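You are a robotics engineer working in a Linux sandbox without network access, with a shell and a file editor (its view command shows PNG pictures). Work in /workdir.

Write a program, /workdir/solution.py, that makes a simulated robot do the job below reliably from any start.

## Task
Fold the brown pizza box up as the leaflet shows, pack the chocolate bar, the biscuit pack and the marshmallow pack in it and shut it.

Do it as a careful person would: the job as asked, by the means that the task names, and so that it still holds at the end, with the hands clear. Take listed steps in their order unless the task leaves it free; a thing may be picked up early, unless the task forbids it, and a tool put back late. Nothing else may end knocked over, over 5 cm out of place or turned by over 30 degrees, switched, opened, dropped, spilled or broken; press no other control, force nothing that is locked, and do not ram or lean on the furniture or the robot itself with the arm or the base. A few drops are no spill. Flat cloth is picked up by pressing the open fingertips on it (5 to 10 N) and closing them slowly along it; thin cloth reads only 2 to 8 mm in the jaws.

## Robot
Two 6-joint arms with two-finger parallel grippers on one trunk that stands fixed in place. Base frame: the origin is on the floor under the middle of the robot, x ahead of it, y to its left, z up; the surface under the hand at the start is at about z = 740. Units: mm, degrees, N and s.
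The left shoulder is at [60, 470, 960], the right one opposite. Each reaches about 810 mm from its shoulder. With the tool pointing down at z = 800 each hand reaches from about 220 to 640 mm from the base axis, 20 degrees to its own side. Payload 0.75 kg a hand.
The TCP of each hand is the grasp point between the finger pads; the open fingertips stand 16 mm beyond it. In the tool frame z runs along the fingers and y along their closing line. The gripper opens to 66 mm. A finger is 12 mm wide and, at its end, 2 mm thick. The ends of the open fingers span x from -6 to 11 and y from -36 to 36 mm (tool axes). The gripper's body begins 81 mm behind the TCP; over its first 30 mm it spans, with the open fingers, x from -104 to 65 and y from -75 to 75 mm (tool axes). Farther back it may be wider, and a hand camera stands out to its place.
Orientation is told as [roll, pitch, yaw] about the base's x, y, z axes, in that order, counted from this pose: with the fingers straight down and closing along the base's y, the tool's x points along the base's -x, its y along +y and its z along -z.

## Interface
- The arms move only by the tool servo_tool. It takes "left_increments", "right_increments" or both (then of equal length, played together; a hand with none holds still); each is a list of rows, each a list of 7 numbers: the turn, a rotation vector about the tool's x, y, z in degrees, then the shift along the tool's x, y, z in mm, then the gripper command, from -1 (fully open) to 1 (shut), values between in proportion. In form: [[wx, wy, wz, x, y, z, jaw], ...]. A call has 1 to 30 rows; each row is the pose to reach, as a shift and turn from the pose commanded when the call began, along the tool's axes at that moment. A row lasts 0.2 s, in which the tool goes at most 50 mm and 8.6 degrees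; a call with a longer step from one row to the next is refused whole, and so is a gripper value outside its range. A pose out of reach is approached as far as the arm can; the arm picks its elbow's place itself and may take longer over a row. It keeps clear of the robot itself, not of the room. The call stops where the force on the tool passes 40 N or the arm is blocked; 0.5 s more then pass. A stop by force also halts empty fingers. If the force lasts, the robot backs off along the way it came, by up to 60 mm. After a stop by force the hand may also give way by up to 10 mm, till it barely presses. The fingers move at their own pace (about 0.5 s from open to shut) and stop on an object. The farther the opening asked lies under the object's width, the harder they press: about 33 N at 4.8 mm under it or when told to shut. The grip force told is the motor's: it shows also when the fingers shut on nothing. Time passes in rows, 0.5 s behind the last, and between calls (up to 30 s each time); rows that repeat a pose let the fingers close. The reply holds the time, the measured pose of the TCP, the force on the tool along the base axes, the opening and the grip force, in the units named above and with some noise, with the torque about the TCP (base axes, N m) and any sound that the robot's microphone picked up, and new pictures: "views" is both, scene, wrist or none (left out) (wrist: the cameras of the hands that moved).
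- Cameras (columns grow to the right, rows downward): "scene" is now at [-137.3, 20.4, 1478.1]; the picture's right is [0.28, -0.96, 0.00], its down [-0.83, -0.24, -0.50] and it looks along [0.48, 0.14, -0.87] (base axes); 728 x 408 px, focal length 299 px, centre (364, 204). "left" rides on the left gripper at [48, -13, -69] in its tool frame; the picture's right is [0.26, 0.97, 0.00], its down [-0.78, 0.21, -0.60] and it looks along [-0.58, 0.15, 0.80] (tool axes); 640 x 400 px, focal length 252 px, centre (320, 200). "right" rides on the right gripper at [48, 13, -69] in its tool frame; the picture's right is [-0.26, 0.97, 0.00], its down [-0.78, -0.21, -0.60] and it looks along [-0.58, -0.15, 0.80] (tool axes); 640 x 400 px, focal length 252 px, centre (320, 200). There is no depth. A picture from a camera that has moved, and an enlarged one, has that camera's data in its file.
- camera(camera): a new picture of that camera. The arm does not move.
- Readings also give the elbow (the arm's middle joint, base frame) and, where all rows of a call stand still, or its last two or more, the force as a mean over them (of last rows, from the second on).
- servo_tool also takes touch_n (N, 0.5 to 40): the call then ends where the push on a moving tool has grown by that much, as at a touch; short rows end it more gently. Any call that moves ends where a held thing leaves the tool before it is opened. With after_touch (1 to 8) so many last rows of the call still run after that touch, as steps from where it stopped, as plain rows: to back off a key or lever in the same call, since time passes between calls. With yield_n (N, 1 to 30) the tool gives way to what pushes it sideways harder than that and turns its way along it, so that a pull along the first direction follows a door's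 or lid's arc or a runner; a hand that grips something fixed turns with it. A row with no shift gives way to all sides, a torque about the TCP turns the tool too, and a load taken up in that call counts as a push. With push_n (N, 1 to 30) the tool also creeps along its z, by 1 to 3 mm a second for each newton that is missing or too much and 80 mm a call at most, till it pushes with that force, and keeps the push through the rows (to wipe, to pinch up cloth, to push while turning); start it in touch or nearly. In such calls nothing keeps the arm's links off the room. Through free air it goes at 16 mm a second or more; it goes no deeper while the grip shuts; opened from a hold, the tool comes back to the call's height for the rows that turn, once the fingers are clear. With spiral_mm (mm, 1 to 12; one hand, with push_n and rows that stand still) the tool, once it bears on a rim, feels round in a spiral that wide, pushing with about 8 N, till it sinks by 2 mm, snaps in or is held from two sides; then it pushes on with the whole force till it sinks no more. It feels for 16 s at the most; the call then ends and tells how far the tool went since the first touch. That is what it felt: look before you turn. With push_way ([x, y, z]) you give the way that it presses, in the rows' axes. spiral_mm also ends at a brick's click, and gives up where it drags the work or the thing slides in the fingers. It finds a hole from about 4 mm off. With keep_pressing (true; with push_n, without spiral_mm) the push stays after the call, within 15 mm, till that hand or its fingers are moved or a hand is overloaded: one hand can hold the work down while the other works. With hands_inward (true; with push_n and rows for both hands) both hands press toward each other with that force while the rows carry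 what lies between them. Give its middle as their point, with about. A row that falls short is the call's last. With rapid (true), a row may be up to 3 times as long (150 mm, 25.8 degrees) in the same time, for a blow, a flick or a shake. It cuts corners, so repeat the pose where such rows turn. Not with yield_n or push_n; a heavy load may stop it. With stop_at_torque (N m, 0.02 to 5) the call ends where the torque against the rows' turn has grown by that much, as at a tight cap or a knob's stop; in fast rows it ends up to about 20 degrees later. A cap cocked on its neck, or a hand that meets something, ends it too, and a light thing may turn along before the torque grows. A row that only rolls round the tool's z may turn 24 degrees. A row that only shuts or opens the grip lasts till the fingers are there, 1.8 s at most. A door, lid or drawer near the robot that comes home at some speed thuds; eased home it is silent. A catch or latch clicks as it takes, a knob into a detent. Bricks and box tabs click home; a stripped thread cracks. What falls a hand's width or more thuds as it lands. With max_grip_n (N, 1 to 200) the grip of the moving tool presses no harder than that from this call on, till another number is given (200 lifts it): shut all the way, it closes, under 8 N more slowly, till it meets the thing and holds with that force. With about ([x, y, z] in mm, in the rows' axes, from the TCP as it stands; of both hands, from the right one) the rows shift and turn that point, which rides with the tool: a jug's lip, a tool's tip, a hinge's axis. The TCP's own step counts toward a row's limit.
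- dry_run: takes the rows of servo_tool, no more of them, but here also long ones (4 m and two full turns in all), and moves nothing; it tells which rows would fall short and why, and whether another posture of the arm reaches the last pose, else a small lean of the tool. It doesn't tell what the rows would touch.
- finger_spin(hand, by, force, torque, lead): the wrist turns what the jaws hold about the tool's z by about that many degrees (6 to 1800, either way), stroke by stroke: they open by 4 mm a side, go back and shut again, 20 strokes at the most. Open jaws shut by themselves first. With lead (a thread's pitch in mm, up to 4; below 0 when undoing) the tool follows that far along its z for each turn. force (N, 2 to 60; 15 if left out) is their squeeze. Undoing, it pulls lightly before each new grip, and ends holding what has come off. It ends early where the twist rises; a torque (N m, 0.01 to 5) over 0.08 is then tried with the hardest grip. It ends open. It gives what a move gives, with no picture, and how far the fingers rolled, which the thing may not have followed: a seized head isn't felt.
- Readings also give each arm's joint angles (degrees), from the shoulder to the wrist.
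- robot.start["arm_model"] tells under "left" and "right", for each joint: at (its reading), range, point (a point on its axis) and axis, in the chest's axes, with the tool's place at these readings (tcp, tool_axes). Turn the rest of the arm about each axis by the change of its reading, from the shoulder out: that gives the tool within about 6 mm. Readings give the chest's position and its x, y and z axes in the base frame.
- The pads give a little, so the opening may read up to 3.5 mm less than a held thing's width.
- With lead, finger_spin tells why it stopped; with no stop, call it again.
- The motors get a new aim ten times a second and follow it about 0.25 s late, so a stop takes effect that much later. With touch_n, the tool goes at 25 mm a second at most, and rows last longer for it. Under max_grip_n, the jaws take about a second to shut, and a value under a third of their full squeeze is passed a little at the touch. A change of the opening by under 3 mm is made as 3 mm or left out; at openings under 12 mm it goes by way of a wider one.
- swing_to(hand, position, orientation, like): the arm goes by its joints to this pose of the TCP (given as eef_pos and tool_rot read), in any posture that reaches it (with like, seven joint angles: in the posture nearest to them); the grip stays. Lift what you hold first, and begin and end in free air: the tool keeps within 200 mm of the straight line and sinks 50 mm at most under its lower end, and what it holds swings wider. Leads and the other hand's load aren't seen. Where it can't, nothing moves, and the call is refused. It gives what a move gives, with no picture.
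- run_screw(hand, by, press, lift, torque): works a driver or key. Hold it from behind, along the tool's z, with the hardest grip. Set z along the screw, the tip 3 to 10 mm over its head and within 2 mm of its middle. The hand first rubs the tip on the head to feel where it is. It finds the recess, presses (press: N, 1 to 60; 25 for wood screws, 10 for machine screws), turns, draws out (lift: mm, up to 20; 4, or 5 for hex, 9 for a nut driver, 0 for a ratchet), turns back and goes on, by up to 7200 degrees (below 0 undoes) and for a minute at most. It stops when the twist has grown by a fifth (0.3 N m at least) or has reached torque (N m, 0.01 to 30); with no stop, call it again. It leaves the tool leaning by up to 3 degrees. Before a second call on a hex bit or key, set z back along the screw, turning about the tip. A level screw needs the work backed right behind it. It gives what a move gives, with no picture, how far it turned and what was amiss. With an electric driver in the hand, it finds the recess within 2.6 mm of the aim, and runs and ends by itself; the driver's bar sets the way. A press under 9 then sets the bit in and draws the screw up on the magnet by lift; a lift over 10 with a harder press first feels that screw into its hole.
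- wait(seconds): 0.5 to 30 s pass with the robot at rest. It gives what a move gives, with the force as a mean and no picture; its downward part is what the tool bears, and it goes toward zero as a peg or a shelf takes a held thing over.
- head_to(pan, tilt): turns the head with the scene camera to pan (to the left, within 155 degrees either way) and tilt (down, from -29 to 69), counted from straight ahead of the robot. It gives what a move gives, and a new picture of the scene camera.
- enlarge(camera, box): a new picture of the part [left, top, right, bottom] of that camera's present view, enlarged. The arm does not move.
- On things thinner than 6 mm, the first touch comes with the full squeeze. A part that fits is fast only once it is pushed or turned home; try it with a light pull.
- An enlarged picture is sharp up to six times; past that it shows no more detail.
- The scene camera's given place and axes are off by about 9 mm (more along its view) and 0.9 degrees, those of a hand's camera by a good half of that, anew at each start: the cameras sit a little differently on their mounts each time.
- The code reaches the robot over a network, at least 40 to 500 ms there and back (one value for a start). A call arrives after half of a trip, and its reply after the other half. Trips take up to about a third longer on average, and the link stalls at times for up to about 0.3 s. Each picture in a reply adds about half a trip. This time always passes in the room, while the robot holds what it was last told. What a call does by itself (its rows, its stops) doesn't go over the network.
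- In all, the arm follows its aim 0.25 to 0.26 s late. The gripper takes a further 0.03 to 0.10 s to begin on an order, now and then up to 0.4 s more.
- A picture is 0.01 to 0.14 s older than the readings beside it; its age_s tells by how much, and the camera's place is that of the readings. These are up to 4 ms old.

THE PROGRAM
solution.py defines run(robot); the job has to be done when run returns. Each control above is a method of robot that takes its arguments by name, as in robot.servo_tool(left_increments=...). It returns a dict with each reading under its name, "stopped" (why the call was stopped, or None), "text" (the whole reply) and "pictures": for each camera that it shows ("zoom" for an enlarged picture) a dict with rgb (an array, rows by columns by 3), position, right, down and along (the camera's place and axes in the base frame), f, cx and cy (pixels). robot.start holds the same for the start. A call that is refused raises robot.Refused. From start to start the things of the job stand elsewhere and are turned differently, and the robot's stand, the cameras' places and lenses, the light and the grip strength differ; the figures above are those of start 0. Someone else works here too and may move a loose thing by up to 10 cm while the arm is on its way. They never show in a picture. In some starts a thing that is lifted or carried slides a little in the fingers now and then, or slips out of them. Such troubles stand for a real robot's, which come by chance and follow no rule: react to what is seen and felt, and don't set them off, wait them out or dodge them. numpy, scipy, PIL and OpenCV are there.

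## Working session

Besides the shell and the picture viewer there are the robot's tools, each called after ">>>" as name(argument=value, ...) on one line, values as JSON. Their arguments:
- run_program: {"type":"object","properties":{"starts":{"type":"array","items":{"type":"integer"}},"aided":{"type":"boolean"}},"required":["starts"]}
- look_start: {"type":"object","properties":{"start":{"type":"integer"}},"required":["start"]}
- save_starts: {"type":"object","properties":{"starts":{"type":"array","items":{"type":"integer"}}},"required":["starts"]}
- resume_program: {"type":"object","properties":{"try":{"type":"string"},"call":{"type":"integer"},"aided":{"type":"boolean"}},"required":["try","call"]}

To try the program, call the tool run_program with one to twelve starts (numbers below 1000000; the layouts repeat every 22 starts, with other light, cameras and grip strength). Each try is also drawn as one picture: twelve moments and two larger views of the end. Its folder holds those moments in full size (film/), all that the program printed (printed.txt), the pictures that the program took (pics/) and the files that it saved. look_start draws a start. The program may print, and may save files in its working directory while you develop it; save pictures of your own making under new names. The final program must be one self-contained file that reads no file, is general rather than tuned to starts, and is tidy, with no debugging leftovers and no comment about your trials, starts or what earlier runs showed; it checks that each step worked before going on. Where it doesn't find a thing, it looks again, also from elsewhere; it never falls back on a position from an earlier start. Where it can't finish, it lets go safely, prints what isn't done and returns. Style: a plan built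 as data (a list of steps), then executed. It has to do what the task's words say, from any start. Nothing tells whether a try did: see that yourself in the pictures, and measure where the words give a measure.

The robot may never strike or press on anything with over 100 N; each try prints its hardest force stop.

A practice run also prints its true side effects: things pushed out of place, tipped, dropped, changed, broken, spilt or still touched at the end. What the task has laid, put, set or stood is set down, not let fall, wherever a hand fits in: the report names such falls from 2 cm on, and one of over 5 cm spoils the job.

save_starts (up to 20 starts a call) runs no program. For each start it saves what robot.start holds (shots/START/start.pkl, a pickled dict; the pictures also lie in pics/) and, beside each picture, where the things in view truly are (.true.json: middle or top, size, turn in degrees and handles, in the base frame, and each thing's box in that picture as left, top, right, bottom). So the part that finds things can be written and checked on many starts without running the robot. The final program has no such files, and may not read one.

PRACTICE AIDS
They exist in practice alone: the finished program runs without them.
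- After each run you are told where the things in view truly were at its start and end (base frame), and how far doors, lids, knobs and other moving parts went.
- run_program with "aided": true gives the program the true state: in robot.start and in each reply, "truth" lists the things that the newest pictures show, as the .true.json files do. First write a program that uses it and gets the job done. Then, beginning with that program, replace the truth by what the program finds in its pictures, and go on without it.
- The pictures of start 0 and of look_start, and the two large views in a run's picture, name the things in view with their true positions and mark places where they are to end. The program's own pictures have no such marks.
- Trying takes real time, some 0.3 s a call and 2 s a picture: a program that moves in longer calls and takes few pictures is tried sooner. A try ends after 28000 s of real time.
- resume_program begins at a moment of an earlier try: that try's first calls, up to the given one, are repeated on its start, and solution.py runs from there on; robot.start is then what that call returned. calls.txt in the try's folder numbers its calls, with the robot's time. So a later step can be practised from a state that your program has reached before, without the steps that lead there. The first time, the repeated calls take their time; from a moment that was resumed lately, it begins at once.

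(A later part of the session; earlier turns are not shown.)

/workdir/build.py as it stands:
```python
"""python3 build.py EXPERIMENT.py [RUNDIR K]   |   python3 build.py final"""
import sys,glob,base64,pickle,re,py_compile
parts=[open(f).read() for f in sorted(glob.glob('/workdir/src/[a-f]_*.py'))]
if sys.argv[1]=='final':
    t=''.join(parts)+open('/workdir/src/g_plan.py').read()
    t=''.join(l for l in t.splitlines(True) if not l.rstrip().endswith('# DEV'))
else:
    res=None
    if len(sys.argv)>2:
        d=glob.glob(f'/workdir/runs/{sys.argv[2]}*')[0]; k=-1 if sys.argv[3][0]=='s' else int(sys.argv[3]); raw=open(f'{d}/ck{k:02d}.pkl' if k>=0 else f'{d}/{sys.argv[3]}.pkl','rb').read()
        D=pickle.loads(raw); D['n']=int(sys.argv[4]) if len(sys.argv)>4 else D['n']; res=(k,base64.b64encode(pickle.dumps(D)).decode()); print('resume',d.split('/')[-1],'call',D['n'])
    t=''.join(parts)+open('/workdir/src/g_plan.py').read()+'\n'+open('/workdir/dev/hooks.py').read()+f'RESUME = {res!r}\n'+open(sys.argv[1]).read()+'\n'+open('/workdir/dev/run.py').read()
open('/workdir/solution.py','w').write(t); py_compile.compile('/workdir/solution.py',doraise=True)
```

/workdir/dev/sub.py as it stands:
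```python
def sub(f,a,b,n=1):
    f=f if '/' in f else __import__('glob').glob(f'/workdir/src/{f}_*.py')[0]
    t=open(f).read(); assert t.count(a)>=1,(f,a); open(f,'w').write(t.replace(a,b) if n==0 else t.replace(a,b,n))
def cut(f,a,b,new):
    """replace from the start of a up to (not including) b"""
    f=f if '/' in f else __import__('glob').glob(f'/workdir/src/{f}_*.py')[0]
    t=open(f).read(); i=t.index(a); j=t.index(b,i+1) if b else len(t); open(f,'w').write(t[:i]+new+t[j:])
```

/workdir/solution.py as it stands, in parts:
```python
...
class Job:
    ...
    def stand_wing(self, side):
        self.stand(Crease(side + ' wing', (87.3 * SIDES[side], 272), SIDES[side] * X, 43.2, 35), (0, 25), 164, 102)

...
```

```bash
cd /workdir && cat > tmp/e.py <<'EOF'
exec(open('dev/sub.py').read())
sub('f', "43.2, 35), (0, 25), 164, 102)", "43.2, 35), (0, 25), 168, 102)")
EOF
python3 tmp/e.py && python3 build.py dev/all.py && grep -n "168, 102" solution.py && K=1 timeout 500 python3 dev/fake2.py 3 30 2>&1 | tail -20
```

```text
1481:        self.stand(Crease(side + ' wing', (87.3 * SIDES[side], 272), SIDES[side] * X, 43.2, 35), (0, 25), 168, 102)
start 3 calls 521 pics 167 s 806  
Traceback (most recent call last):
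  File "/workdir/dev/fake2.py", line 61, in <module>
    f=Fake(int(n),G); patch(G,int(n)); G['run'](f); os.environ.get('W') and (print(' '.join(f'{k}:{v[0]:.0f}{v[1]}' for k,v in f.worst.items() if v[0]<25)) or sys.exit()); print('start',n,'calls',f.n,'pics',f.pics,'s',f.rows//5,' '.join(f.msgs[:14]),len(f.msgs) or '')
  File "/workdir/dev/fake2.py", line 9, in __init__
    s.worst={}; s.G=G; s.start=pickle.load(open(f'/workdir/shots/{n}/start.pkl','rb')); d={}
                                           ~~~~^^^^^^^^^^^^^^^^^^^^^^^^^^^^^^^^^^^^^^
FileNotFoundError: [Errno 2] No such file or directory: '/workdir/shots/30/start.pkl'
```

>>> run_program(starts=[30,52,74,206,96,118,203,209,24,71,78,22], aided=true)

```text
start 30: the program ran to its end; ended at 1568 s after 719 calls; force stops 2, the hardest at 40 N; side effects: none; picture: runs/092_start30/film.png
truly, at the start (base frame, mm): brown pizza box middle [353.0, -161.0, 741.0], turned 155.0 degrees; chocolate bar middle [606.0, 248.0, 748.0], turned -171.0 degrees; brown pizza box inside top [352.0, -163.0, 743.0], turned 155.0 degrees; biscuit pack middle [466.0, 71.0, 751.0], turned -35.0 degrees; marshmallow pack middle [650.0, 111.0, 751.0], turned -110.0 degrees; brown pizza box right side middle [247.0, -112.0, 741.0], turned to 0.0 degrees (shut 90.0, open 0.0); brown pizza box back wall middle [302.0, -272.0, 741.0], turned to -0.0 degrees (shut 90.0, open 0.0); brown pizza box right front ear middle [298.0, -1.0, 741.0], turned to -0.0 degrees (shut 90.0, open 0.0); brown pizza box inner wall middle [428.0, 2.0, 741.0], turned to -0.0 degrees (shut 90.0, open 0.0); brown pizza box left side middle [460.0, -210.0, 741.0], turned to 0.0 degrees (shut 90.0, open 0.0); brown pizza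 box front wall middle [404.0, -50.0, 741.0], turned to -0.0 degrees (shut 90.0, open 0.0); brown pizza box wall top middle [416.0, -24.0, 741.0], turned to -0.0 degrees (shut 90.0, open 0.0); brown pizza box left back ear middle [408.0, -321.0, 741.0], turned to 0.0 degrees (shut 90.0, open 0.0); brown pizza box left front ear middle [511.0, -99.0, 741.0], turned to -0.0 degrees (shut 90.0, open 0.0); brown pizza box lid middle [253.0, -379.0, 741.0], turned to 0.0 degrees (shut 90.0, open 0.0); brown pizza box left lid wing middle [349.0, -427.0, 741.0], turned to 0.0 degrees (shut 90.0, open 0.0)
truly, at the end (base frame, mm): brown pizza box middle [426.0, -18.0, 741.0], turned 178.0 degrees; box leaflet middle [628.0, -396.0, 873.0], turned -133.0 degrees; brown pizza box wall top middle [429.0, 75.0, 793.0], turned to 88.4 degrees (shut 90.0, open 0.0); brown pizza box front wall middle [430.0, 78.0, 767.0], turned to 89.4 degrees (shut 90.0, open 0.0); brown pizza box inner wall middle [429.0, 71.0, 768.0], turned to 90.8 degrees (shut 90.0, open 0.0); brown pizza box lid flap middle [429.0, 67.0, 770.0], turned to 86.9 degrees (shut 90.0, open 0.0); brown pizza box back wall middle [422.0, -116.0, 767.0], turned to 87.6 degrees (shut 90.0, open 0.0)
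truly, parts that move: brown pizza box right side turns from 90 (shut) to 0 (open) degrees: 0 at the start, 0 to 161.1 on the way, 89.3 at the end; brown pizza box back wall turns from 90 (shut) to 0 (open) degrees: -0 at the start, -2.4 to 90.5 on the way, 87.6 at the end; brown pizza box right front ear turns from 90 (shut) to 0 (open) degrees: -0 at the start, -74.1 to 152.5 on the way, 89.6 at the end; brown pizza box inner wall turns from 90 (shut) to 0 (open) degrees: -0 at the start, -0 to 122.1 on the way, 90.8 at the end; brown pizza box left side turns from 90 (shut) to 0 (open) degrees: 0 at the start, 0 to 161.9 on the way, 89.3 at the end; brown pizza box front wall turns from 90 (shut) to 0 (open) degrees: -0 at the start, -0.2 to 90.6 on the way, 89.4 at the end; brown pizza box wall top turns from 90 (shut) to 0 (open) degrees: -0 at the start, -0 to 90 on the way, 88.4 at the end; brown pizza box left back ear turns from 90 (shut) to 0 (open) degrees: 0 at the start, -76.8 to 151.2 on the way, 89.5 at the end
raise the back wall: the lid has not stayed up
raise the back wall: the lid has not stayed up

start 52: the program ran to its end; ended at 1615 s after 674 calls; force stops 0; side effects: none; picture: runs/092_start52/film.png
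truly, at the start (base frame, mm): brown pizza box middle [353.0, -161.0, 741.0], turned 155.0 degrees; chocolate bar middle [606.0, 248.0, 748.0], turned -171.0 degrees; brown pizza box inside top [352.0, -163.0, 743.0], turned 155.0 degrees; biscuit pack middle [466.0, 71.0, 751.0], turned -35.0 degrees; marshmallow pack middle [650.0, 111.0, 751.0], turned -110.0 degrees; brown pizza box inner wall middle [428.0, 2.0, 741.0], turned to -0.0 degrees (shut 90.0, open 0.0); brown pizza box right front ear middle [298.0, -1.0, 741.0], turned to -0.0 degrees (shut 90.0, open 0.0); brown pizza box wall top middle [416.0, -24.0, 741.0], turned to -0.0 degrees (shut 90.0, open 0.0); brown pizza box right side middle [247.0, -112.0, 741.0], turned to 0.0 degrees (shut 90.0, open 0.0); brown pizza box front wall middle [404.0, -50.0, 741.0], turned to -0.0 degrees (shut 90.0, open 0.0); brown pizza box right back ear middle [196.0, -223.0, 741.0], turned to 0.0 degrees (shut 90.0, open 0.0); brown pizza box back wall middle [302.0, -272.0, 741.0], turned to -0.0 degrees (shut 90.0, open 0.0); brown pizza box left side middle [460.0, -210.0, 741.0], turned to 0.0 degrees (shut 90.0, open 0.0); brown pizza box left front ear middle [511.0, -99.0, 741.0], turned to -0.0 degrees (shut 90.0, open 0.0); brown pizza box left back ear middle [409.0, -321.0, 741.0], turned to 0.0 degrees (shut 90.0, open 0.0); brown pizza box right lid wing middle [154.0, -337.0, 741.0], turned to 0.0 degrees (shut 90.0, open 0.0)
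truly, at the end (base frame, mm): brown pizza box middle [436.0, -22.0, 741.0], turned 178.0 degrees; box leaflet middle [629.0, -397.0, 873.0], turned -132.0 degrees; brown pizza box wall top middle [440.0, 71.0, 793.0], turned to 88.3 degrees (shut 90.0, open 0.0); brown pizza box front wall middle [440.0, 74.0, 767.0], turned to 89.4 degrees (shut 90.0, open 0.0); brown pizza box inner wall middle [440.0, 67.0, 768.0], turned to 90.9 degrees (shut 90.0, open 0.0); brown pizza box lid flap middle [439.0, 63.0, 771.0], turned to 87.2 degrees (shut 90.0, open 0.0); brown pizza box back wall middle [433.0, -120.0, 767.0], turned to 87.5 degrees (shut 90.0, open 0.0)
truly, parts that move: brown pizza box inner wall turns from 90 (shut) to 0 (open) degrees: -0 at the start, -0 to 123.2 on the way, 90.9 at the end; brown pizza box right front ear turns from 90 (shut) to 0 (open) degrees: -0 at the start, -75.4 to 150.8 on the way, 89.6 at the end; brown pizza box wall top turns from 90 (shut) to 0 (open) degrees: -0 at the start, -1.5 to 89.9 on the way, 88.3 at the end; brown pizza box right side turns from 90 (shut) to 0 (open) degrees: 0 at the start, 0 to 161.5 on the way, 89.8 at the end; brown pizza box front wall turns from 90 (shut) to 0 (open) degrees: -0 at the start, -0.1 to 90.6 on the way, 89.4 at the end; brown pizza box right back ear turns from 90 (shut) to 0 (open) degrees: 0 at the start, -75.8 to 152.2 on the way, 89.5 at the end; brown pizza box back wall turns from 90 (shut) to 0 (open) degrees: -0 at the start, -2.4 to 90.5 on the way, 87.5 at the end; brown pizza box left side turns from 90 (shut) to 0 (open) degrees: 0 at the start, 0 to 152.6 on the way, 89.3 at the end
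raise the back wall: the lid has not stayed up
pack the biscuit pack: a move ended early: stopped in row 5 (left hand): the held thing left the tool; the commanded pose is now the measured one

start 74: the program ran to its end; ended at 1556 s after 734 calls; force stops 1, the hardest at 40 N; side effects: none; picture: runs/092_start74/film.png
truly, at the start (base frame, mm): brown pizza box middle [353.0, -161.0, 741.0], turned 155.0 degrees; chocolate bar middle [606.0, 248.0, 748.0], turned -171.0 degrees; brown pizza box inside top [352.0, -163.0, 743.0], turned 155.0 degrees; biscuit pack middle [466.0, 71.0, 751.0], turned -35.0 degrees; marshmallow pack middle [650.0, 111.0, 751.0], turned -110.0 degrees; brown pizza box right front ear middle [298.0, -1.0, 741.0], turned to -0.0 degrees (shut 90.0, open 0.0); brown pizza box inner wall middle [428.0, 2.0, 741.0], turned to -0.0 degrees (shut 90.0, open 0.0); brown pizza box wall top middle [416.0, -24.0, 741.0], turned to -0.0 degrees (shut 90.0, open 0.0); brown pizza box front wall middle [404.0, -50.0, 741.0], turned to -0.0 degrees (shut 90.0, open 0.0); brown pizza box right side middle [247.0, -112.0, 741.0], turned to 0.0 degrees (shut 90.0, open 0.0); brown pizza box back wall middle [302.0, -272.0, 741.0], turned to -0.0 degrees (shut 90.0, open 0.0); brown pizza box left side middle [460.0, -210.0, 741.0], turned to 0.0 degrees (shut 90.0, open 0.0); brown pizza box left back ear middle [408.0, -321.0, 741.0], turned to 0.0 degrees (shut 90.0, open 0.0); brown pizza box left front ear middle [511.0, -99.0, 741.0], turned to -0.0 degrees (shut 90.0, open 0.0); brown pizza box lid middle [253.0, -379.0, 741.0], turned to 0.0 degrees (shut 90.0, open 0.0); brown pizza box left lid wing middle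 [349.0, -427.0, 741.0], turned to 0.0 degrees (shut 90.0, open 0.0)
truly, at the end (base frame, mm): brown pizza box middle [459.0, -5.0, 741.0], turned 176.0 degrees; box leaflet middle [635.0, -400.0, 873.0], turned -131.0 degrees; brown pizza box wall top middle [466.0, 88.0, 793.0], turned to 89.9 degrees (shut 90.0, open 0.0); brown pizza box front wall middle [466.0, 91.0, 767.0], turned to 89.4 degrees (shut 90.0, open 0.0); brown pizza box inner wall middle [465.0, 84.0, 767.0], turned to 89.3 degrees (shut 90.0, open 0.0); brown pizza box lid flap middle [465.0, 80.0, 770.0], turned to 89.1 degrees (shut 90.0, open 0.0); brown pizza box back wall middle [452.0, -102.0, 767.0], turned to 89.3 degrees (shut 90.0, open 0.0)
truly, parts that move: brown pizza box right front ear turns from 90 (shut) to 0 (open) degrees: -0 at the start, -69.2 to 154 on the way, 89.6 at the end; brown pizza box inner wall turns from 90 (shut) to 0 (open) degrees: -0 at the start, -0 to 122.5 on the way, 89.3 at the end; brown pizza box wall top turns from 90 (shut) to 0 (open) degrees: -0 at the start, -1.2 to 91.6 on the way, 89.9 at the end; brown pizza box front wall turns from 90 (shut) to 0 (open) degrees: -0 at the start, -0.1 to 90.6 on the way, 89.4 at the end; brown pizza box right side turns from 90 (shut) to 0 (open) degrees: 0 at the start, 0 to 159.7 on the way, 89.2 at the end; brown pizza box back wall turns from 90 (shut) to 0 (open) degrees: -0 at the start, -2.2 to 90.5 on the way, 89.3 at the end; brown pizza box left side turns from 90 (shut) to 0 (open) degrees: 0 at the start, 0 to 162.3 on the way, 89.5 at the end; brown pizza box left back ear turns from 90 (shut) to 0 (open) degrees: 0 at the start, -78.2 to 153.4 on the way, 89.6 at the end
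fold the left wing: the left wing does not stay upright
raise the back wall: the lid has not stayed up
shut the lid and tuck its flap in: the lid does not stay shut

start 206: the program ran to its end; ended at 1713 s after 754 calls; force stops 3, the hardest at 42 N; side effects: none; picture: runs/092_start206/film.png
truly, at the start (base frame, mm): brown pizza box middle [353.0, -161.0, 741.0], turned 155.0 degrees; chocolate bar middle [606.0, 248.0, 748.0], turned -171.0 degrees; brown pizza box inside top [352.0, -163.0, 743.0], turned 155.0 degrees; biscuit pack middle [466.0, 71.0, 751.0], turned -35.0 degrees; marshmallow pack middle [650.0, 111.0, 751.0], turned -110.0 degrees; brown pizza box right side middle [247.0, -112.0, 741.0], turned to 0.0 degrees (shut 90.0, open 0.0); brown pizza box front wall middle [404.0, -50.0, 741.0], turned to -0.0 degrees (shut 90.0, open 0.0); brown pizza box right front ear middle [298.0, -1.0, 741.0], turned to -0.0 degrees (shut 90.0, open 0.0); brown pizza box wall top middle [416.0, -24.0, 741.0], turned to -0.0 degrees (shut 90.0, open 0.0); brown pizza box back wall middle [302.0, -272.0, 741.0], turned to -0.0 degrees (shut 90.0, open 0.0); brown pizza box left side middle [460.0, -210.0, 741.0], turned to 0.0 degrees (shut 90.0, open 0.0); brown pizza box inner wall middle [428.0, 2.0, 741.0], turned to -0.0 degrees (shut 90.0, open 0.0); brown pizza box left front ear middle [511.0, -99.0, 741.0], turned to -0.0 degrees (shut 90.0, open 0.0); brown pizza box left back ear middle [408.0, -321.0, 741.0], turned to 0.0 degrees (shut 90.0, open 0.0); brown pizza box lid middle [253.0, -379.0, 741.0], turned to 0.0 degrees (shut 90.0, open 0.0); brown pizza box left lid wing middle [349.0, -427.0, 741.0],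 turned to 0.0 degrees (shut 90.0, open 0.0)
truly, at the end (base frame, mm): brown pizza box middle [426.0, -22.0, 741.0], turned 179.0 degrees; box leaflet middle [628.0, -396.0, 873.0], turned -133.0 degrees; brown pizza box wall top middle [428.0, 71.0, 793.0], turned to 88.4 degrees (shut 90.0, open 0.0); brown pizza box front wall middle [428.0, 75.0, 767.0], turned to 89.4 degrees (shut 90.0, open 0.0); brown pizza box inner wall middle [428.0, 67.0, 768.0], turned to 90.8 degrees (shut 90.0, open 0.0); brown pizza box lid flap middle [428.0, 63.0, 771.0], turned to 87.2 degrees (shut 90.0, open 0.0); brown pizza box back wall middle [424.0, -120.0, 767.0], turned to 87.5 degrees (shut 90.0, open 0.0)
truly, parts that move: brown pizza box right side turns from 90 (shut) to 0 (open) degrees: 0 at the start, 0 to 160.9 on the way, 89.3 at the end; brown pizza box front wall turns from 90 (shut) to 0 (open) degrees: -0 at the start, -0.2 to 90.6 on the way, 89.4 at the end; brown pizza box right front ear turns from 90 (shut) to 0 (open) degrees: -0 at the start, -73.3 to 150.8 on the way, 89.6 at the end; brown pizza box wall top turns from 90 (shut) to 0 (open) degrees: -0 at the start, -1.6 to 90.1 on the way, 88.4 at the end; brown pizza box back wall turns from 90 (shut) to 0 (open) degrees: -0 at the start, -2.2 to 90.5 on the way, 87.5 at the end; brown pizza box left side turns from 90 (shut) to 0 (open) degrees: 0 at the start, 0 to 162.4 on the way, 89.7 at the end; brown pizza box inner wall turns from 90 (shut) to 0 (open) degrees: -0 at the start, -0 to 122.1 on the way, 90.8 at the end; brown pizza box left front ear turns from 90 (shut) to 0 (open) degrees: -0 at the start, -78.4 to 152.4 on the way, 89.6 at the end
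stand the right side up: the box could not be brought within reach
raise the back wall: the lid has not stayed up

start 96: the program ran to its end; ended at 1392 s after 615 calls; force stops 2, the hardest at 40 N; side effects: none; picture: runs/092_start96/film.png
truly, at the start (base frame, mm): brown pizza box middle [353.0, -161.0, 741.0], turned 155.0 degrees; chocolate bar middle [606.0, 248.0, 748.0], turned -171.0 degrees; brown pizza box inside top [352.0, -163.0, 743.0], turned 155.0 degrees; biscuit pack middle [466.0, 71.0, 751.0], turned -35.0 degrees; marshmallow pack middle [650.0, 111.0, 751.0], turned -110.0 degrees; brown pizza box right side middle [247.0, -112.0, 741.0], turned to 0.0 degrees (shut 90.0, open 0.0); brown pizza box front wall middle [404.0, -50.0, 741.0], turned to -0.0 degrees (shut 90.0, open 0.0); brown pizza box back wall middle [302.0, -272.0, 741.0], turned to -0.0 degrees (shut 90.0, open 0.0); brown pizza box left side middle [460.0, -210.0, 741.0], turned to 0.0 degrees (shut 90.0, open 0.0); brown pizza box right front ear middle [298.0, -1.0, 741.0], turned to -0.0 degrees (shut 90.0, open 0.0); brown pizza box wall top middle [416.0, -24.0, 741.0], turned to -0.0 degrees (shut 90.0, open 0.0); brown pizza box inner wall middle [428.0, 2.0, 741.0], turned to -0.0 degrees (shut 90.0, open 0.0); brown pizza box left back ear middle [408.0, -321.0, 741.0], turned to 0.0 degrees (shut 90.0, open 0.0); brown pizza box left front ear middle [511.0, -99.0, 741.0], turned to -0.0 degrees (shut 90.0, open 0.0); brown pizza box lid middle [253.0, -379.0, 741.0], turned to 0.0 degrees (shut 90.0, open 0.0); brown pizza box left lid wing middle [349.0, -427.0, 741.0], turned to 0.0 degrees (shut 90.0, open 0.0)
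truly, at the end (base frame, mm): brown pizza box middle [424.0, -23.0, 741.0], turned -179.0 degrees; chocolate bar middle [466.0, -23.0, 751.0], turned 91.0 degrees; brown pizza box inside top [424.0, -25.0, 743.0], turned -179.0 degrees; biscuit pack middle [657.0, 334.0, 751.0], turned -12.0 degrees; marshmallow pack middle [380.0, -25.0, 754.0], turned -89.0 degrees; brown pizza box lid flap middle [428.0, -344.0, 847.0], turned to 51.1 degrees (shut 90.0, open 0.0); brown pizza box right lid wing middle [342.0, -249.0, 815.0], turned to 96.0 degrees (shut 90.0, open 0.0); brown pizza box lid middle [427.0, -252.0, 795.0], turned to -2.6 degrees (shut 90.0, open 0.0); brown pizza box left lid wing middle [512.0, -247.0, 815.0], turned to 95.5 degrees (shut 90.0, open 0.0); box leaflet middle [628.0, -396.0, 873.0], turned -133.0 degrees; brown pizza box wall top middle [423.0, 70.0, 793.0], turned to 87.9 degrees (shut 90.0, open 0.0); brown pizza box right back ear middle [362.0, -120.0, 767.0], turned to 84.2 degrees (shut 90.0, open 0.0); brown pizza box front wall middle [423.0, 74.0, 767.0], turned to 89.4 degrees (shut 90.0, open 0.0); brown pizza box inner wall middle [423.0, 66.0, 768.0], turned to 91.3 degrees (shut 90.0, open 0.0); brown pizza box back wall middle [425.0, -143.0, 752.0], turned to 23.5 degrees (shut 90.0, open 0.0); brown pizza box left back ear middle [488.0, -118.0, 767.0], turned to 85.0 degrees (shut 90.0, open 0.0)
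truly, parts that move: brown pizza box right side turns from 90 (shut) to 0 (open) degrees: 0 at the start, 0 to 160.5 on the way, 89.1 at the end; brown pizza box front wall turns from 90 (shut) to 0 (open) degrees: -0 at the start, -0.1 to 90.6 on the way, 89.4 at the end; brown pizza box back wall turns from 90 (shut) to 0 (open) degrees: -0 at the start, -2.4 to 90.5 on the way, 23.5 at the end; brown pizza box left side turns from 90 (shut) to 0 (open) degrees: 0 at the start, 0 to 162.2 on the way, 89.5 at the end; brown pizza box right front ear turns from 90 (shut) to 0 (open) degrees: -0 at the start, -71.8 to 149.5 on the way, 89.6 at the end; brown pizza box wall top turns from 90 (shut) to 0 (open) degrees: -0 at the start, -0 to 89.4 on the way, 87.9 at the end; brown pizza box inner wall turns from 90 (shut) to 0 (open) degrees: -0 at the start, -0 to 122.4 on the way, 91.3 at the end; brown pizza box left back ear turns from 90 (shut) to 0 (open) degrees: 0 at the start, -77.9 to 153.7 on the way, 85 at the end
raise the back wall: the lid has not stayed up
pack the marshmallow pack: the marshmallow pack is not to be seen in the box
pack the marshmallow pack: a move ended early: left hand out of reach, approached as far as the arm can: row 27 (row 27: the arm would meet the robot's body; short by 9.0 mm and 7.0 degrees)
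pack the marshmallow pack: a move ended early: left hand out of reach, approached as far as the arm can: row 25 (row 25: the arm would meet the robot's body; short by 9.0 mm and 8.0 degrees)

start 118: the program ran to its end; ended at 1571 s after 629 calls; force stops 1, the hardest at 46 N; side effects: none; picture: runs/092_start118/film.png
truly, at the start (base frame, mm): brown pizza box middle [353.0, -161.0, 741.0], turned 155.0 degrees; chocolate bar middle [606.0, 248.0, 748.0], turned -171.0 degrees; brown pizza box inside top [352.0, -163.0, 743.0], turned 155.0 degrees; biscuit pack middle [466.0, 71.0, 751.0], turned -35.0 degrees; marshmallow pack middle [650.0, 111.0, 751.0], turned -110.0 degrees; brown pizza box left side middle [460.0, -210.0, 741.0], turned to 0.0 degrees (shut 90.0, open 0.0); brown pizza box back wall middle [302.0, -272.0, 741.0], turned to -0.0 degrees (shut 90.0, open 0.0); brown pizza box left back ear middle [408.0, -321.0, 741.0], turned to 0.0 degrees (shut 90.0, open 0.0); brown pizza box front wall middle [404.0, -50.0, 741.0], turned to -0.0 degrees (shut 90.0, open 0.0); brown pizza box right side middle [247.0, -112.0, 741.0], turned to 0.0 degrees (shut 90.0, open 0.0); brown pizza box right front ear middle [298.0, -1.0, 741.0], turned to -0.0 degrees (shut 90.0, open 0.0); brown pizza box left front ear middle [511.0, -99.0, 741.0], turned to -0.0 degrees (shut 90.0, open 0.0); brown pizza box wall top middle [416.0, -24.0, 741.0], turned to -0.0 degrees (shut 90.0, open 0.0); brown pizza box inner wall middle [428.0, 2.0, 741.0], turned to -0.0 degrees (shut 90.0, open 0.0); brown pizza box lid middle [253.0, -379.0, 741.0], turned to 0.0 degrees (shut 90.0, open 0.0); brown pizza box left lid wing middle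 [349.0, -427.0, 741.0], turned to 0.0 degrees (shut 90.0, open 0.0)
truly, at the end (base frame, mm): brown pizza box middle [432.0, -26.0, 741.0], turned 177.0 degrees; box leaflet middle [628.0, -396.0, 873.0], turned -133.0 degrees; brown pizza box wall top middle [438.0, 67.0, 793.0], turned to 88.0 degrees (shut 90.0, open 0.0); brown pizza box back wall middle [426.0, -123.0, 767.0], turned to 87.6 degrees (shut 90.0, open 0.0); brown pizza box front wall middle [438.0, 71.0, 767.0], turned to 89.4 degrees (shut 90.0, open 0.0); brown pizza box inner wall middle [437.0, 64.0, 768.0], turned to 91.2 degrees (shut 90.0, open 0.0); brown pizza box lid flap middle [437.0, 59.0, 768.0], turned to 86.4 degrees (shut 90.0, open 0.0)
truly, parts that move: brown pizza box left side turns from 90 (shut) to 0 (open) degrees: 0 at the start, 0 to 161.8 on the way, 90.7 at the end; brown pizza box back wall turns from 90 (shut) to 0 (open) degrees: -0 at the start, -2.3 to 90.5 on the way, 87.6 at the end; brown pizza box left back ear turns from 90 (shut) to 0 (open) degrees: 0 at the start, -76.4 to 155.1 on the way, 89.5 at the end; brown pizza box front wall turns from 90 (shut) to 0 (open) degrees: -0 at the start, -0.1 to 90.6 on the way, 89.4 at the end; brown pizza box right side turns from 90 (shut) to 0 (open) degrees: 0 at the start, 0 to 161 on the way, 89.1 at the end; brown pizza box right front ear turns from 90 (shut) to 0 (open) degrees: -0 at the start, -73.8 to 151.8 on the way, 89.6 at the end; brown pizza box left front ear turns from 90 (shut) to 0 (open) degrees: -0 at the start, -76 to 153.6 on the way, 89.6 at the end; brown pizza box wall top turns from 90 (shut) to 0 (open) degrees: -0 at the start, -0 to 89.5 on the way, 88 at the end
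pack the chocolate bar: the chocolate bar is no longer where it was

start 203: the program ran to its end; ended at 1316 s after 592 calls; force stops 1, the hardest at 42 N; side effects: none; picture: runs/092_start203/film.png
truly, at the start (base frame, mm): brown pizza box middle [372.0, -40.0, 741.0], turned 157.0 degrees; chocolate bar middle [275.0, 259.0, 748.0], turned -108.0 degrees; brown pizza box inside top [371.0, -41.0, 743.0], turned 157.0 degrees; biscuit pack middle [449.0, 408.0, 751.0], turned -81.0 degrees; marshmallow pack middle [431.0, 251.0, 751.0], turned 173.0 degrees; brown pizza box back wall middle [324.0, -152.0, 741.0], turned to -0.0 degrees (shut 90.0, open 0.0); brown pizza box right side middle [264.0, 6.0, 741.0], turned to 0.0 degrees (shut 90.0, open 0.0); brown pizza box left side middle [479.0, -86.0, 741.0], turned to 0.0 degrees (shut 90.0, open 0.0); brown pizza box right back ear middle [216.0, -106.0, 741.0], turned to 0.0 degrees (shut 90.0, open 0.0); brown pizza box front wall middle [420.0, 73.0, 741.0], turned to -0.0 degrees (shut 90.0, open 0.0); brown pizza box inner wall middle [442.0, 126.0, 741.0], turned to 0.0 degrees (shut 90.0, open 0.0); brown pizza box right front ear middle [312.0, 119.0, 741.0], turned to -0.0 degrees (shut 90.0, open 0.0); brown pizza box left back ear middle [431.0, -198.0, 741.0], turned to 0.0 degrees (shut 90.0, open 0.0); brown pizza box wall top middle [431.0, 99.0, 741.0], turned to -0.0 degrees (shut 90.0, open 0.0); brown pizza box left front ear middle [527.0, 27.0, 741.0], turned to -0.0 degrees (shut 90.0, open 0.0); brown pizza box lid middle [278.0, -260.0, 741.0], turned to -0.0 degrees (shut 90.0, open 0.0)
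truly, at the end (base frame, mm): brown pizza box middle [430.0, -36.0, 741.0], turned 179.0 degrees; brown pizza box wall top middle [432.0, 58.0, 792.0], turned to 92.3 degrees (shut 90.0, open 0.0); brown pizza box back wall middle [428.0, -134.0, 767.0], turned to 87.5 degrees (shut 90.0, open 0.0); brown pizza box front wall middle [432.0, 61.0, 767.0], turned to 89.4 degrees (shut 90.0, open 0.0); brown pizza box inner wall middle [432.0, 54.0, 767.0], turned to 86.9 degrees (shut 90.0, open 0.0); brown pizza box lid flap middle [432.0, 49.0, 771.0], turned to 87.2 degrees (shut 90.0, open 0.0)
truly, parts that move: brown pizza box back wall turns from 90 (shut) to 0 (open) degrees: -0 at the start, -2.3 to 90.5 on the way, 87.5 at the end; brown pizza box right side turns from 90 (shut) to 0 (open) degrees: 0 at the start, 0 to 160.7 on the way, 89.4 at the end; brown pizza box left side turns from 90 (shut) to 0 (open) degrees: 0 at the start, 0 to 162.1 on the way, 90.5 at the end; brown pizza box right back ear turns from 90 (shut) to 0 (open) degrees: 0 at the start, -73 to 151 on the way, 89.4 at the end; brown pizza box front wall turns from 90 (shut) to 0 (open) degrees: -0 at the start, -0.1 to 90.6 on the way, 89.4 at the end; brown pizza box inner wall turns from 90 (shut) to 0 (open) degrees: 0 at the start, 0 to 130.2 on the way, 86.9 at the end; brown pizza box right front ear turns from 90 (shut) to 0 (open) degrees: -0 at the start, -72.6 to 150.3 on the way, 89.6 at the end; brown pizza box left back ear turns from 90 (shut) to 0 (open) degrees: 0 at the start, -77.6 to 155.6 on the way, 89.5 at the end
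roll the inner wall over and lock its tabs: a move ended early: stopped in row 4 (right hand): the force on the tool passed its limit at 42 N (the readings are from after the stop); the commanded pose is now the measured one
pack the chocolate bar: the chocolate bar is no longer where it was

start 209: the program ran to its end; ended at 1385 s after 657 calls; force stops 0; side effects: none; picture: runs/092_start209/film.png
truly, at the start (base frame, mm): brown pizza box middle [438.0, -28.0, 741.0], turned 166.0 degrees; chocolate bar middle [262.0, 233.0, 748.0], turned -74.0 degrees; brown pizza box inside top [438.0, -30.0, 743.0], turned 166.0 degrees; biscuit pack middle [394.0, 261.0, 751.0], turned -110.0 degrees; marshmallow pack middle [570.0, 266.0, 751.0], turned 161.0 degrees; brown pizza box right side middle [325.0, 1.0, 741.0], turned to 0.0 degrees (shut 90.0, open 0.0); brown pizza box right back ear middle [295.0, -117.0, 741.0], turned to 0.0 degrees (shut 90.0, open 0.0); brown pizza box back wall middle [408.0, -147.0, 741.0], turned to -0.0 degrees (shut 90.0, open 0.0); brown pizza box inner wall middle [483.0, 146.0, 741.0], turned to 0.0 degrees (shut 90.0, open 0.0); brown pizza box wall top middle [476.0, 118.0, 741.0], turned to 0.0 degrees (shut 90.0, open 0.0); brown pizza box right front ear middle [356.0, 120.0, 741.0], turned to -0.0 degrees (shut 90.0, open 0.0); brown pizza box front wall middle [469.0, 90.0, 741.0], turned to -0.0 degrees (shut 90.0, open 0.0); brown pizza box left side middle [552.0, -58.0, 741.0], turned to 0.0 degrees (shut 90.0, open 0.0); brown pizza box right lid wing middle [274.0, -237.0, 741.0], turned to 0.0 degrees (shut 90.0, open 0.0); brown pizza box left back ear middle [521.0, -175.0, 741.0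], turned to 0.0 degrees (shut 90.0, open 0.0); brown pizza box lid middle [379.0, -260.0, 741.0], turned to -0.0 degrees (shut 90.0, open 0.0)
truly, at the end (base frame, mm): brown pizza box middle [424.0, -32.0, 741.0], turned 178.0 degrees; brown pizza box wall top middle [427.0, 61.0, 793.0], turned to 88.7 degrees (shut 90.0, open 0.0); brown pizza box back wall middle [420.0, -130.0, 767.0], turned to 87.5 degrees (shut 90.0, open 0.0); brown pizza box front wall middle [427.0, 64.0, 767.0], turned to 89.4 degrees (shut 90.0, open 0.0); brown pizza box inner wall middle [427.0, 57.0, 768.0], turned to 90.5 degrees (shut 90.0, open 0.0); brown pizza box lid flap middle [427.0, 53.0, 772.0], turned to 87.4 degrees (shut 90.0, open 0.0)
truly, parts that move: brown pizza box right side turns from 90 (shut) to 0 (open) degrees: 0 at the start, 0 to 160.2 on the way, 89.1 at the end; brown pizza box right back ear turns from 90 (shut) to 0 (open) degrees: 0 at the start, -71.2 to 150.5 on the way, 89.4 at the end; brown pizza box back wall turns from 90 (shut) to 0 (open) degrees: -0 at the start, -2.2 to 90.5 on the way, 87.5 at the end; brown pizza box inner wall turns from 90 (shut) to 0 (open) degrees: 0 at the start, -0.1 to 121.7 on the way, 90.5 at the end; brown pizza box wall top turns from 90 (shut) to 0 (open) degrees: 0 at the start, -0.3 to 90.2 on the way, 88.7 at the end; brown pizza box right front ear turns from 90 (shut) to 0 (open) degrees: -0 at the start, -70.9 to 149.3 on the way, 89.6 at the end; brown pizza box front wall turns from 90 (shut) to 0 (open) degrees: -0 at the start, -0.1 to 90.6 on the way, 89.4 at the end; brown pizza box left side turns from 90 (shut) to 0 (open) degrees: 0 at the start, 0 to 152.4 on the way, 89.5 at the end
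fold the left wing: the left wing does not stay upright

start 24: the program ran to its end; ended at 1287 s after 580 calls; force stops 0; side effects: none; picture: runs/092_start24/film.png
truly, at the start (base frame, mm): brown pizza box middle [416.0, -27.0, 741.0], turned 167.0 degrees; chocolate bar middle [250.0, 296.0, 748.0], turned -74.0 degrees; brown pizza box inside top [416.0, -29.0, 743.0], turned 167.0 degrees; biscuit pack middle [335.0, 285.0, 751.0], turned -102.0 degrees; marshmallow pack middle [497.0, 266.0, 751.0], turned -69.0 degrees; brown pizza box right side middle [302.0, -2.0, 741.0], turned to -0.0 degrees (shut 90.0, open 0.0); brown pizza box right back ear middle [276.0, -120.0, 741.0], turned to 0.0 degrees (shut 90.0, open 0.0); brown pizza box inner wall middle [456.0, 148.0, 741.0], turned to 0.0 degrees (shut 90.0, open 0.0); brown pizza box right front ear middle [329.0, 118.0, 741.0], turned to -0.0 degrees (shut 90.0, open 0.0); brown pizza box wall top middle [450.0, 120.0, 741.0], turned to 0.0 degrees (shut 90.0, open 0.0); brown pizza box back wall middle [390.0, -147.0, 741.0], turned to -0.0 degrees (shut 90.0, open 0.0); brown pizza box front wall middle [443.0, 92.0, 741.0], turned to -0.0 degrees (shut 90.0, open 0.0); brown pizza box right lid wing middle [259.0, -241.0, 741.0], turned to 0.0 degrees (shut 90.0, open 0.0); brown pizza box left side middle [531.0, -53.0, 741.0], turned to 0.0 degrees (shut 90.0, open 0.0); brown pizza box lid middle [364.0, -261.0, 741.0], turned to -0.0 degrees (shut 90.0, open 0.0); brown pizza box left back ear middle [504.0, -172.0, 741.0], turned to 0.0 degrees (shut 90.0, open 0.0)
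truly, at the end (base frame, mm): brown pizza box middle [424.0, -36.0, 741.0], turned 179.0 degrees; brown pizza box wall top middle [427.0, 58.0, 793.0], turned to 89.1 degrees (shut 90.0, open 0.0); brown pizza box back wall middle [422.0, -134.0, 767.0], turned to 87.6 degrees (shut 90.0, open 0.0); brown pizza box front wall middle [427.0, 61.0, 767.0], turned to 89.4 degrees (shut 90.0, open 0.0); brown pizza box inner wall middle [427.0, 54.0, 768.0], turned to 90.1 degrees (shut 90.0, open 0.0); brown pizza box lid flap middle [426.0, 49.0, 771.0], turned to 87.1 degrees (shut 90.0, open 0.0)
truly, parts that move: brown pizza box right side turns from 90 (shut) to 0 (open) degrees: -0 at the start, -0 to 161 on the way, 89.1 at the end; brown pizza box right back ear turns from 90 (shut) to 0 (open) degrees: 0 at the start, -74 to 153 on the way, 89.5 at the end; brown pizza box inner wall turns from 90 (shut) to 0 (open) degrees: 0 at the start, 0 to 122.4 on the way, 90.1 at the end; brown pizza box right front ear turns from 90 (shut) to 0 (open) degrees: -0 at the start, -73.6 to 150.1 on the way, 89.6 at the end; brown pizza box wall top turns from 90 (shut) to 0 (open) degrees: 0 at the start, -1.1 to 90.7 on the way, 89.1 at the end; brown pizza box back wall turns from 90 (shut) to 0 (open) degrees: -0 at the start, -2.3 to 90.5 on the way, 87.6 at the end; brown pizza box front wall turns from 90 (shut) to 0 (open) degrees: -0 at the start, -0.1 to 90.6 on the way, 89.4 at the end; brown pizza box right lid wing turns from 90 (shut) to 0 (open) degrees: 0 at the start, 0 to 159.8 on the way, 95.2 at the end

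start 71: the program ran to its end; ended at 1466 s after 646 calls; force stops 0; side effects: none; picture: runs/092_start71/film.png
truly, at the start (base frame, mm): brown pizza box middle [372.0, -40.0, 741.0], turned 157.0 degrees; chocolate bar middle [275.0, 259.0, 748.0], turned -108.0 degrees; brown pizza box inside top [371.0, -41.0, 743.0], turned 157.0 degrees; biscuit pack middle [449.0, 409.0, 751.0], turned -81.0 degrees; marshmallow pack middle [431.0, 251.0, 751.0], turned 173.0 degrees; brown pizza box right side middle [264.0, 6.0, 741.0], turned to 0.0 degrees (shut 90.0, open 0.0); brown pizza box right front ear middle [312.0, 119.0, 741.0], turned to -0.0 degrees (shut 90.0, open 0.0); brown pizza box right back ear middle [216.0, -106.0, 741.0], turned to 0.0 degrees (shut 90.0, open 0.0); brown pizza box front wall middle [419.0, 73.0, 741.0], turned to -0.0 degrees (shut 90.0, open 0.0); brown pizza box back wall middle [324.0, -152.0, 741.0], turned to -0.0 degrees (shut 90.0, open 0.0); brown pizza box wall top middle [431.0, 100.0, 741.0], turned to -0.0 degrees (shut 90.0, open 0.0); brown pizza box inner wall middle [442.0, 126.0, 741.0], turned to 0.0 degrees (shut 90.0, open 0.0); brown pizza box left side middle [479.0, -85.0, 741.0], turned to 0.0 degrees (shut 90.0, open 0.0); brown pizza box left front ear middle [527.0, 27.0, 741.0], turned to -0.0 degrees (shut 90.0, open 0.0); brown pizza box left back ear middle [431.0, -197.0, 741.0], turned to 0.0 degrees (shut 90.0, open 0.0); brown pizza box right lid wing middle [178.0, -221.0, 741.0], turned to 0.0 degrees (shut 90.0, open 0.0)
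truly, at the end (base frame, mm): brown pizza box middle [428.0, -30.0, 741.0], turned -179.0 degrees; brown pizza box wall top middle [427.0, 63.0, 793.0], turned to 88.9 degrees (shut 90.0, open 0.0); brown pizza box front wall middle [427.0, 67.0, 767.0], turned to 89.4 degrees (shut 90.0, open 0.0); brown pizza box back wall middle [429.0, -128.0, 767.0], turned to 87.6 degrees (shut 90.0, open 0.0); brown pizza box inner wall middle [427.0, 59.0, 768.0], turned to 90.3 degrees (shut 90.0, open 0.0); brown pizza box lid flap middle [427.0, 55.0, 770.0], turned to 86.8 degrees (shut 90.0, open 0.0)
truly, parts that move: brown pizza box right side turns from 90 (shut) to 0 (open) degrees: 0 at the start, 0 to 161.2 on the way, 89.3 at the end; brown pizza box right front ear turns from 90 (shut) to 0 (open) degrees: -0 at the start, -74.3 to 149 on the way, 89.6 at the end; brown pizza box right back ear turns from 90 (shut) to 0 (open) degrees: 0 at the start, -74.7 to 151.4 on the way, 89.4 at the end; brown pizza box front wall turns from 90 (shut) to 0 (open) degrees: -0 at the start, -0.1 to 90.6 on the way, 89.4 at the end; brown pizza box back wall turns from 90 (shut) to 0 (open) degrees: -0 at the start, -2.3 to 90.5 on the way, 87.6 at the end; brown pizza box wall top turns from 90 (shut) to 0 (open) degrees: -0 at the start, -0.6 to 90.5 on the way, 88.9 at the end; brown pizza box inner wall turns from 90 (shut) to 0 (open) degrees: 0 at the start, 0 to 121.6 on the way, 90.3 at the end; brown pizza box left side turns from 90 (shut) to 0 (open) degrees: 0 at the start, 0 to 159 on the way, 89.4 at the end
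fold the right wing: the right wing does not stay upright
pack the chocolate bar: a move ended early: stopped in row 10 (left hand): the held thing left the tool; the commanded pose is now the measured one

start 78: the program ran to its end; ended at 1393 s after 657 calls; force stops 0; side effects: none; picture: runs/092_start78/film.png
truly, at the start (base frame, mm): brown pizza box middle [370.0, -39.0, 741.0], turned -173.0 degrees; chocolate bar middle [311.0, 282.0, 748.0], turned -68.0 degrees; brown pizza box inside top [370.0, -41.0, 743.0], turned -173.0 degrees; biscuit pack middle [531.0, 270.0, 751.0], turned 97.0 degrees; marshmallow pack middle [622.0, 261.0, 751.0], turned -104.0 degrees; brown pizza box right side middle [253.0, -54.0, 741.0], turned to -0.0 degrees (shut 90.0, open 0.0); brown pizza box right front ear middle [238.0, 68.0, 741.0], turned to -0.0 degrees (shut 90.0, open 0.0); brown pizza box front wall middle [354.0, 82.0, 741.0], turned to -0.0 degrees (shut 90.0, open 0.0); brown pizza box wall top middle [351.0, 111.0, 741.0], turned to -0.0 degrees (shut 90.0, open 0.0); brown pizza box right back ear middle [269.0, -174.0, 741.0], turned to 0.0 degrees (shut 90.0, open 0.0); brown pizza box back wall middle [385.0, -160.0, 741.0], turned to -0.0 degrees (shut 90.0, open 0.0); brown pizza box inner wall middle [347.0, 139.0, 741.0], turned to 0.0 degrees (shut 90.0, open 0.0); brown pizza box left side middle [486.0, -24.0, 741.0], turned to 0.0 degrees (shut 90.0, open 0.0); brown pizza box left front ear middle [470.0, 98.0, 741.0], turned to -0.0 degrees (shut 90.0, open 0.0); brown pizza box left back ear middle [501.0, -145.0, 741.0], turned to 0.0 degrees (shut 90.0, open 0.0); brown pizza box right lid wing middle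 [294.0, -293.0, 741.0], turned to 0.0 degrees (shut 90.0, open 0.0)
truly, at the end (base frame, mm): brown pizza box middle [424.0, -37.0, 741.0], turned 178.0 degrees; brown pizza box right back ear middle [358.0, -129.0, 767.0], turned to 89.5 degrees (shut 90.0, open 0.0); brown pizza box back wall middle [421.0, -135.0, 767.0], turned to 87.6 degrees (shut 90.0, open 0.0); brown pizza box wall top middle [426.0, 56.0, 793.0], turned to 88.0 degrees (shut 90.0, open 0.0); brown pizza box front wall middle [426.0, 59.0, 767.0], turned to 89.4 degrees (shut 90.0, open 0.0); brown pizza box inner wall middle [426.0, 52.0, 768.0], turned to 91.2 degrees (shut 90.0, open 0.0); brown pizza box lid flap middle [426.0, 48.0, 769.0], turned to 86.7 degrees (shut 90.0, open 0.0)
truly, parts that move: brown pizza box right side turns from 90 (shut) to 0 (open) degrees: -0 at the start, -0 to 160.6 on the way, 89.1 at the end; brown pizza box right front ear turns from 90 (shut) to 0 (open) degrees: -0 at the start, -72.2 to 148.1 on the way, 89.6 at the end; brown pizza box front wall turns from 90 (shut) to 0 (open) degrees: -0 at the start, -0.1 to 90.6 on the way, 89.4 at the end; brown pizza box wall top turns from 90 (shut) to 0 (open) degrees: -0 at the start, -1.1 to 89.6 on the way, 88 at the end; brown pizza box right back ear turns from 90 (shut) to 0 (open) degrees: 0 at the start, -72.6 to 151.2 on the way, 89.5 at the end; brown pizza box back wall turns from 90 (shut) to 0 (open) degrees: -0 at the start, -2.1 to 90.5 on the way, 87.6 at the end; brown pizza box inner wall turns from 90 (shut) to 0 (open) degrees: 0 at the start, 0 to 121.7 on the way, 91.2 at the end; brown pizza box left side turns from 90 (shut) to 0 (open) degrees: 0 at the start, 0 to 160.8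 on the way, 89.4 at the end

start 22: the program ran to its end; ended at 1563 s after 620 calls; force stops 1, the hardest at 45 N; side effects: none; picture: runs/092_start22/film.png
truly, at the start (base frame, mm): brown pizza box middle [374.0, -32.0, 741.0], turned 157.0 degrees; chocolate bar middle [315.0, 269.0, 748.0], turned -56.0 degrees; brown pizza box inside top [373.0, -34.0, 743.0], turned 157.0 degrees; biscuit pack middle [423.0, 298.0, 751.0], turned -69.0 degrees; marshmallow pack middle [528.0, 349.0, 751.0], turned 77.0 degrees; brown pizza box right side middle [266.0, 13.0, 741.0], turned to -0.0 degrees (shut 90.0, open 0.0); brown pizza box back wall middle [326.0, -145.0, 741.0], turned to -0.0 degrees (shut 90.0, open 0.0); brown pizza box front wall middle [422.0, 80.0, 741.0], turned to -0.0 degrees (shut 90.0, open 0.0); brown pizza box left side middle [482.0, -78.0, 741.0], turned to 0.0 degrees (shut 90.0, open 0.0); brown pizza box right back ear middle [219.0, -99.0, 741.0], turned to 0.0 degrees (shut 90.0, open 0.0); brown pizza box wall top middle [433.0, 107.0, 741.0], turned to 0.0 degrees (shut 90.0, open 0.0); brown pizza box right front ear middle [314.0, 126.0, 741.0], turned to -0.0 degrees (shut 90.0, open 0.0); brown pizza box left back ear middle [434.0, -190.0, 741.0], turned to 0.0 degrees (shut 90.0, open 0.0); brown pizza box inner wall middle [444.0, 133.0, 741.0], turned to 0.0 degrees (shut 90.0, open 0.0); brown pizza box left front ear middle [529.0, 35.0, 741.0], turned to -0.0 degrees (shut 90.0, open 0.0); brown pizza box lid middle [281.0, -253.0, 741.0], turned to -0.0 degrees (shut 90.0, open 0.0)
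truly, at the end (base frame, mm): brown pizza box middle [428.0, -37.0, 741.0], turned 177.0 degrees; brown pizza box back wall middle [424.0, -134.0, 767.0], turned to 87.5 degrees (shut 90.0, open 0.0); brown pizza box wall top middle [433.0, 57.0, 793.0], turned to 87.8 degrees (shut 90.0, open 0.0); brown pizza box front wall middle [433.0, 60.0, 767.0], turned to 89.4 degrees (shut 90.0, open 0.0); brown pizza box inner wall middle [433.0, 53.0, 768.0], turned to 91.4 degrees (shut 90.0, open 0.0); brown pizza box lid flap middle [432.0, 49.0, 772.0], turned to 87.3 degrees (shut 90.0, open 0.0)
truly, parts that move: brown pizza box right side turns from 90 (shut) to 0 (open) degrees: -0 at the start, -0 to 159.9 on the way, 89.7 at the end; brown pizza box back wall turns from 90 (shut) to 0 (open) degrees: -0 at the start, -2.2 to 90.5 on the way, 87.5 at the end; brown pizza box front wall turns from 90 (shut) to 0 (open) degrees: -0 at the start, -0.1 to 90.6 on the way, 89.4 at the end; brown pizza box left side turns from 90 (shut) to 0 (open) degrees: 0 at the start, 0 to 160.4 on the way, 90.6 at the end; brown pizza box right back ear turns from 90 (shut) to 0 (open) degrees: 0 at the start, -70.6 to 151.9 on the way, 89.4 at the end; brown pizza box wall top turns from 90 (shut) to 0 (open) degrees: 0 at the start, 0 to 89.5 on the way, 87.8 at the end; brown pizza box right front ear turns from 90 (shut) to 0 (open) degrees: -0 at the start, -70.2 to 147.9 on the way, 89.6 at the end; brown pizza box left back ear turns from 90 (shut) to 0 (open) degrees: 0 at the start, -70.8 to 153.4 on the way, 89.5 at the end
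fold the left wing: a move ended early: stopped in row 13 (left hand): the force on the tool passed its limit at 45 N (the readings are from after the stop); the commanded pose is now the measured one
```

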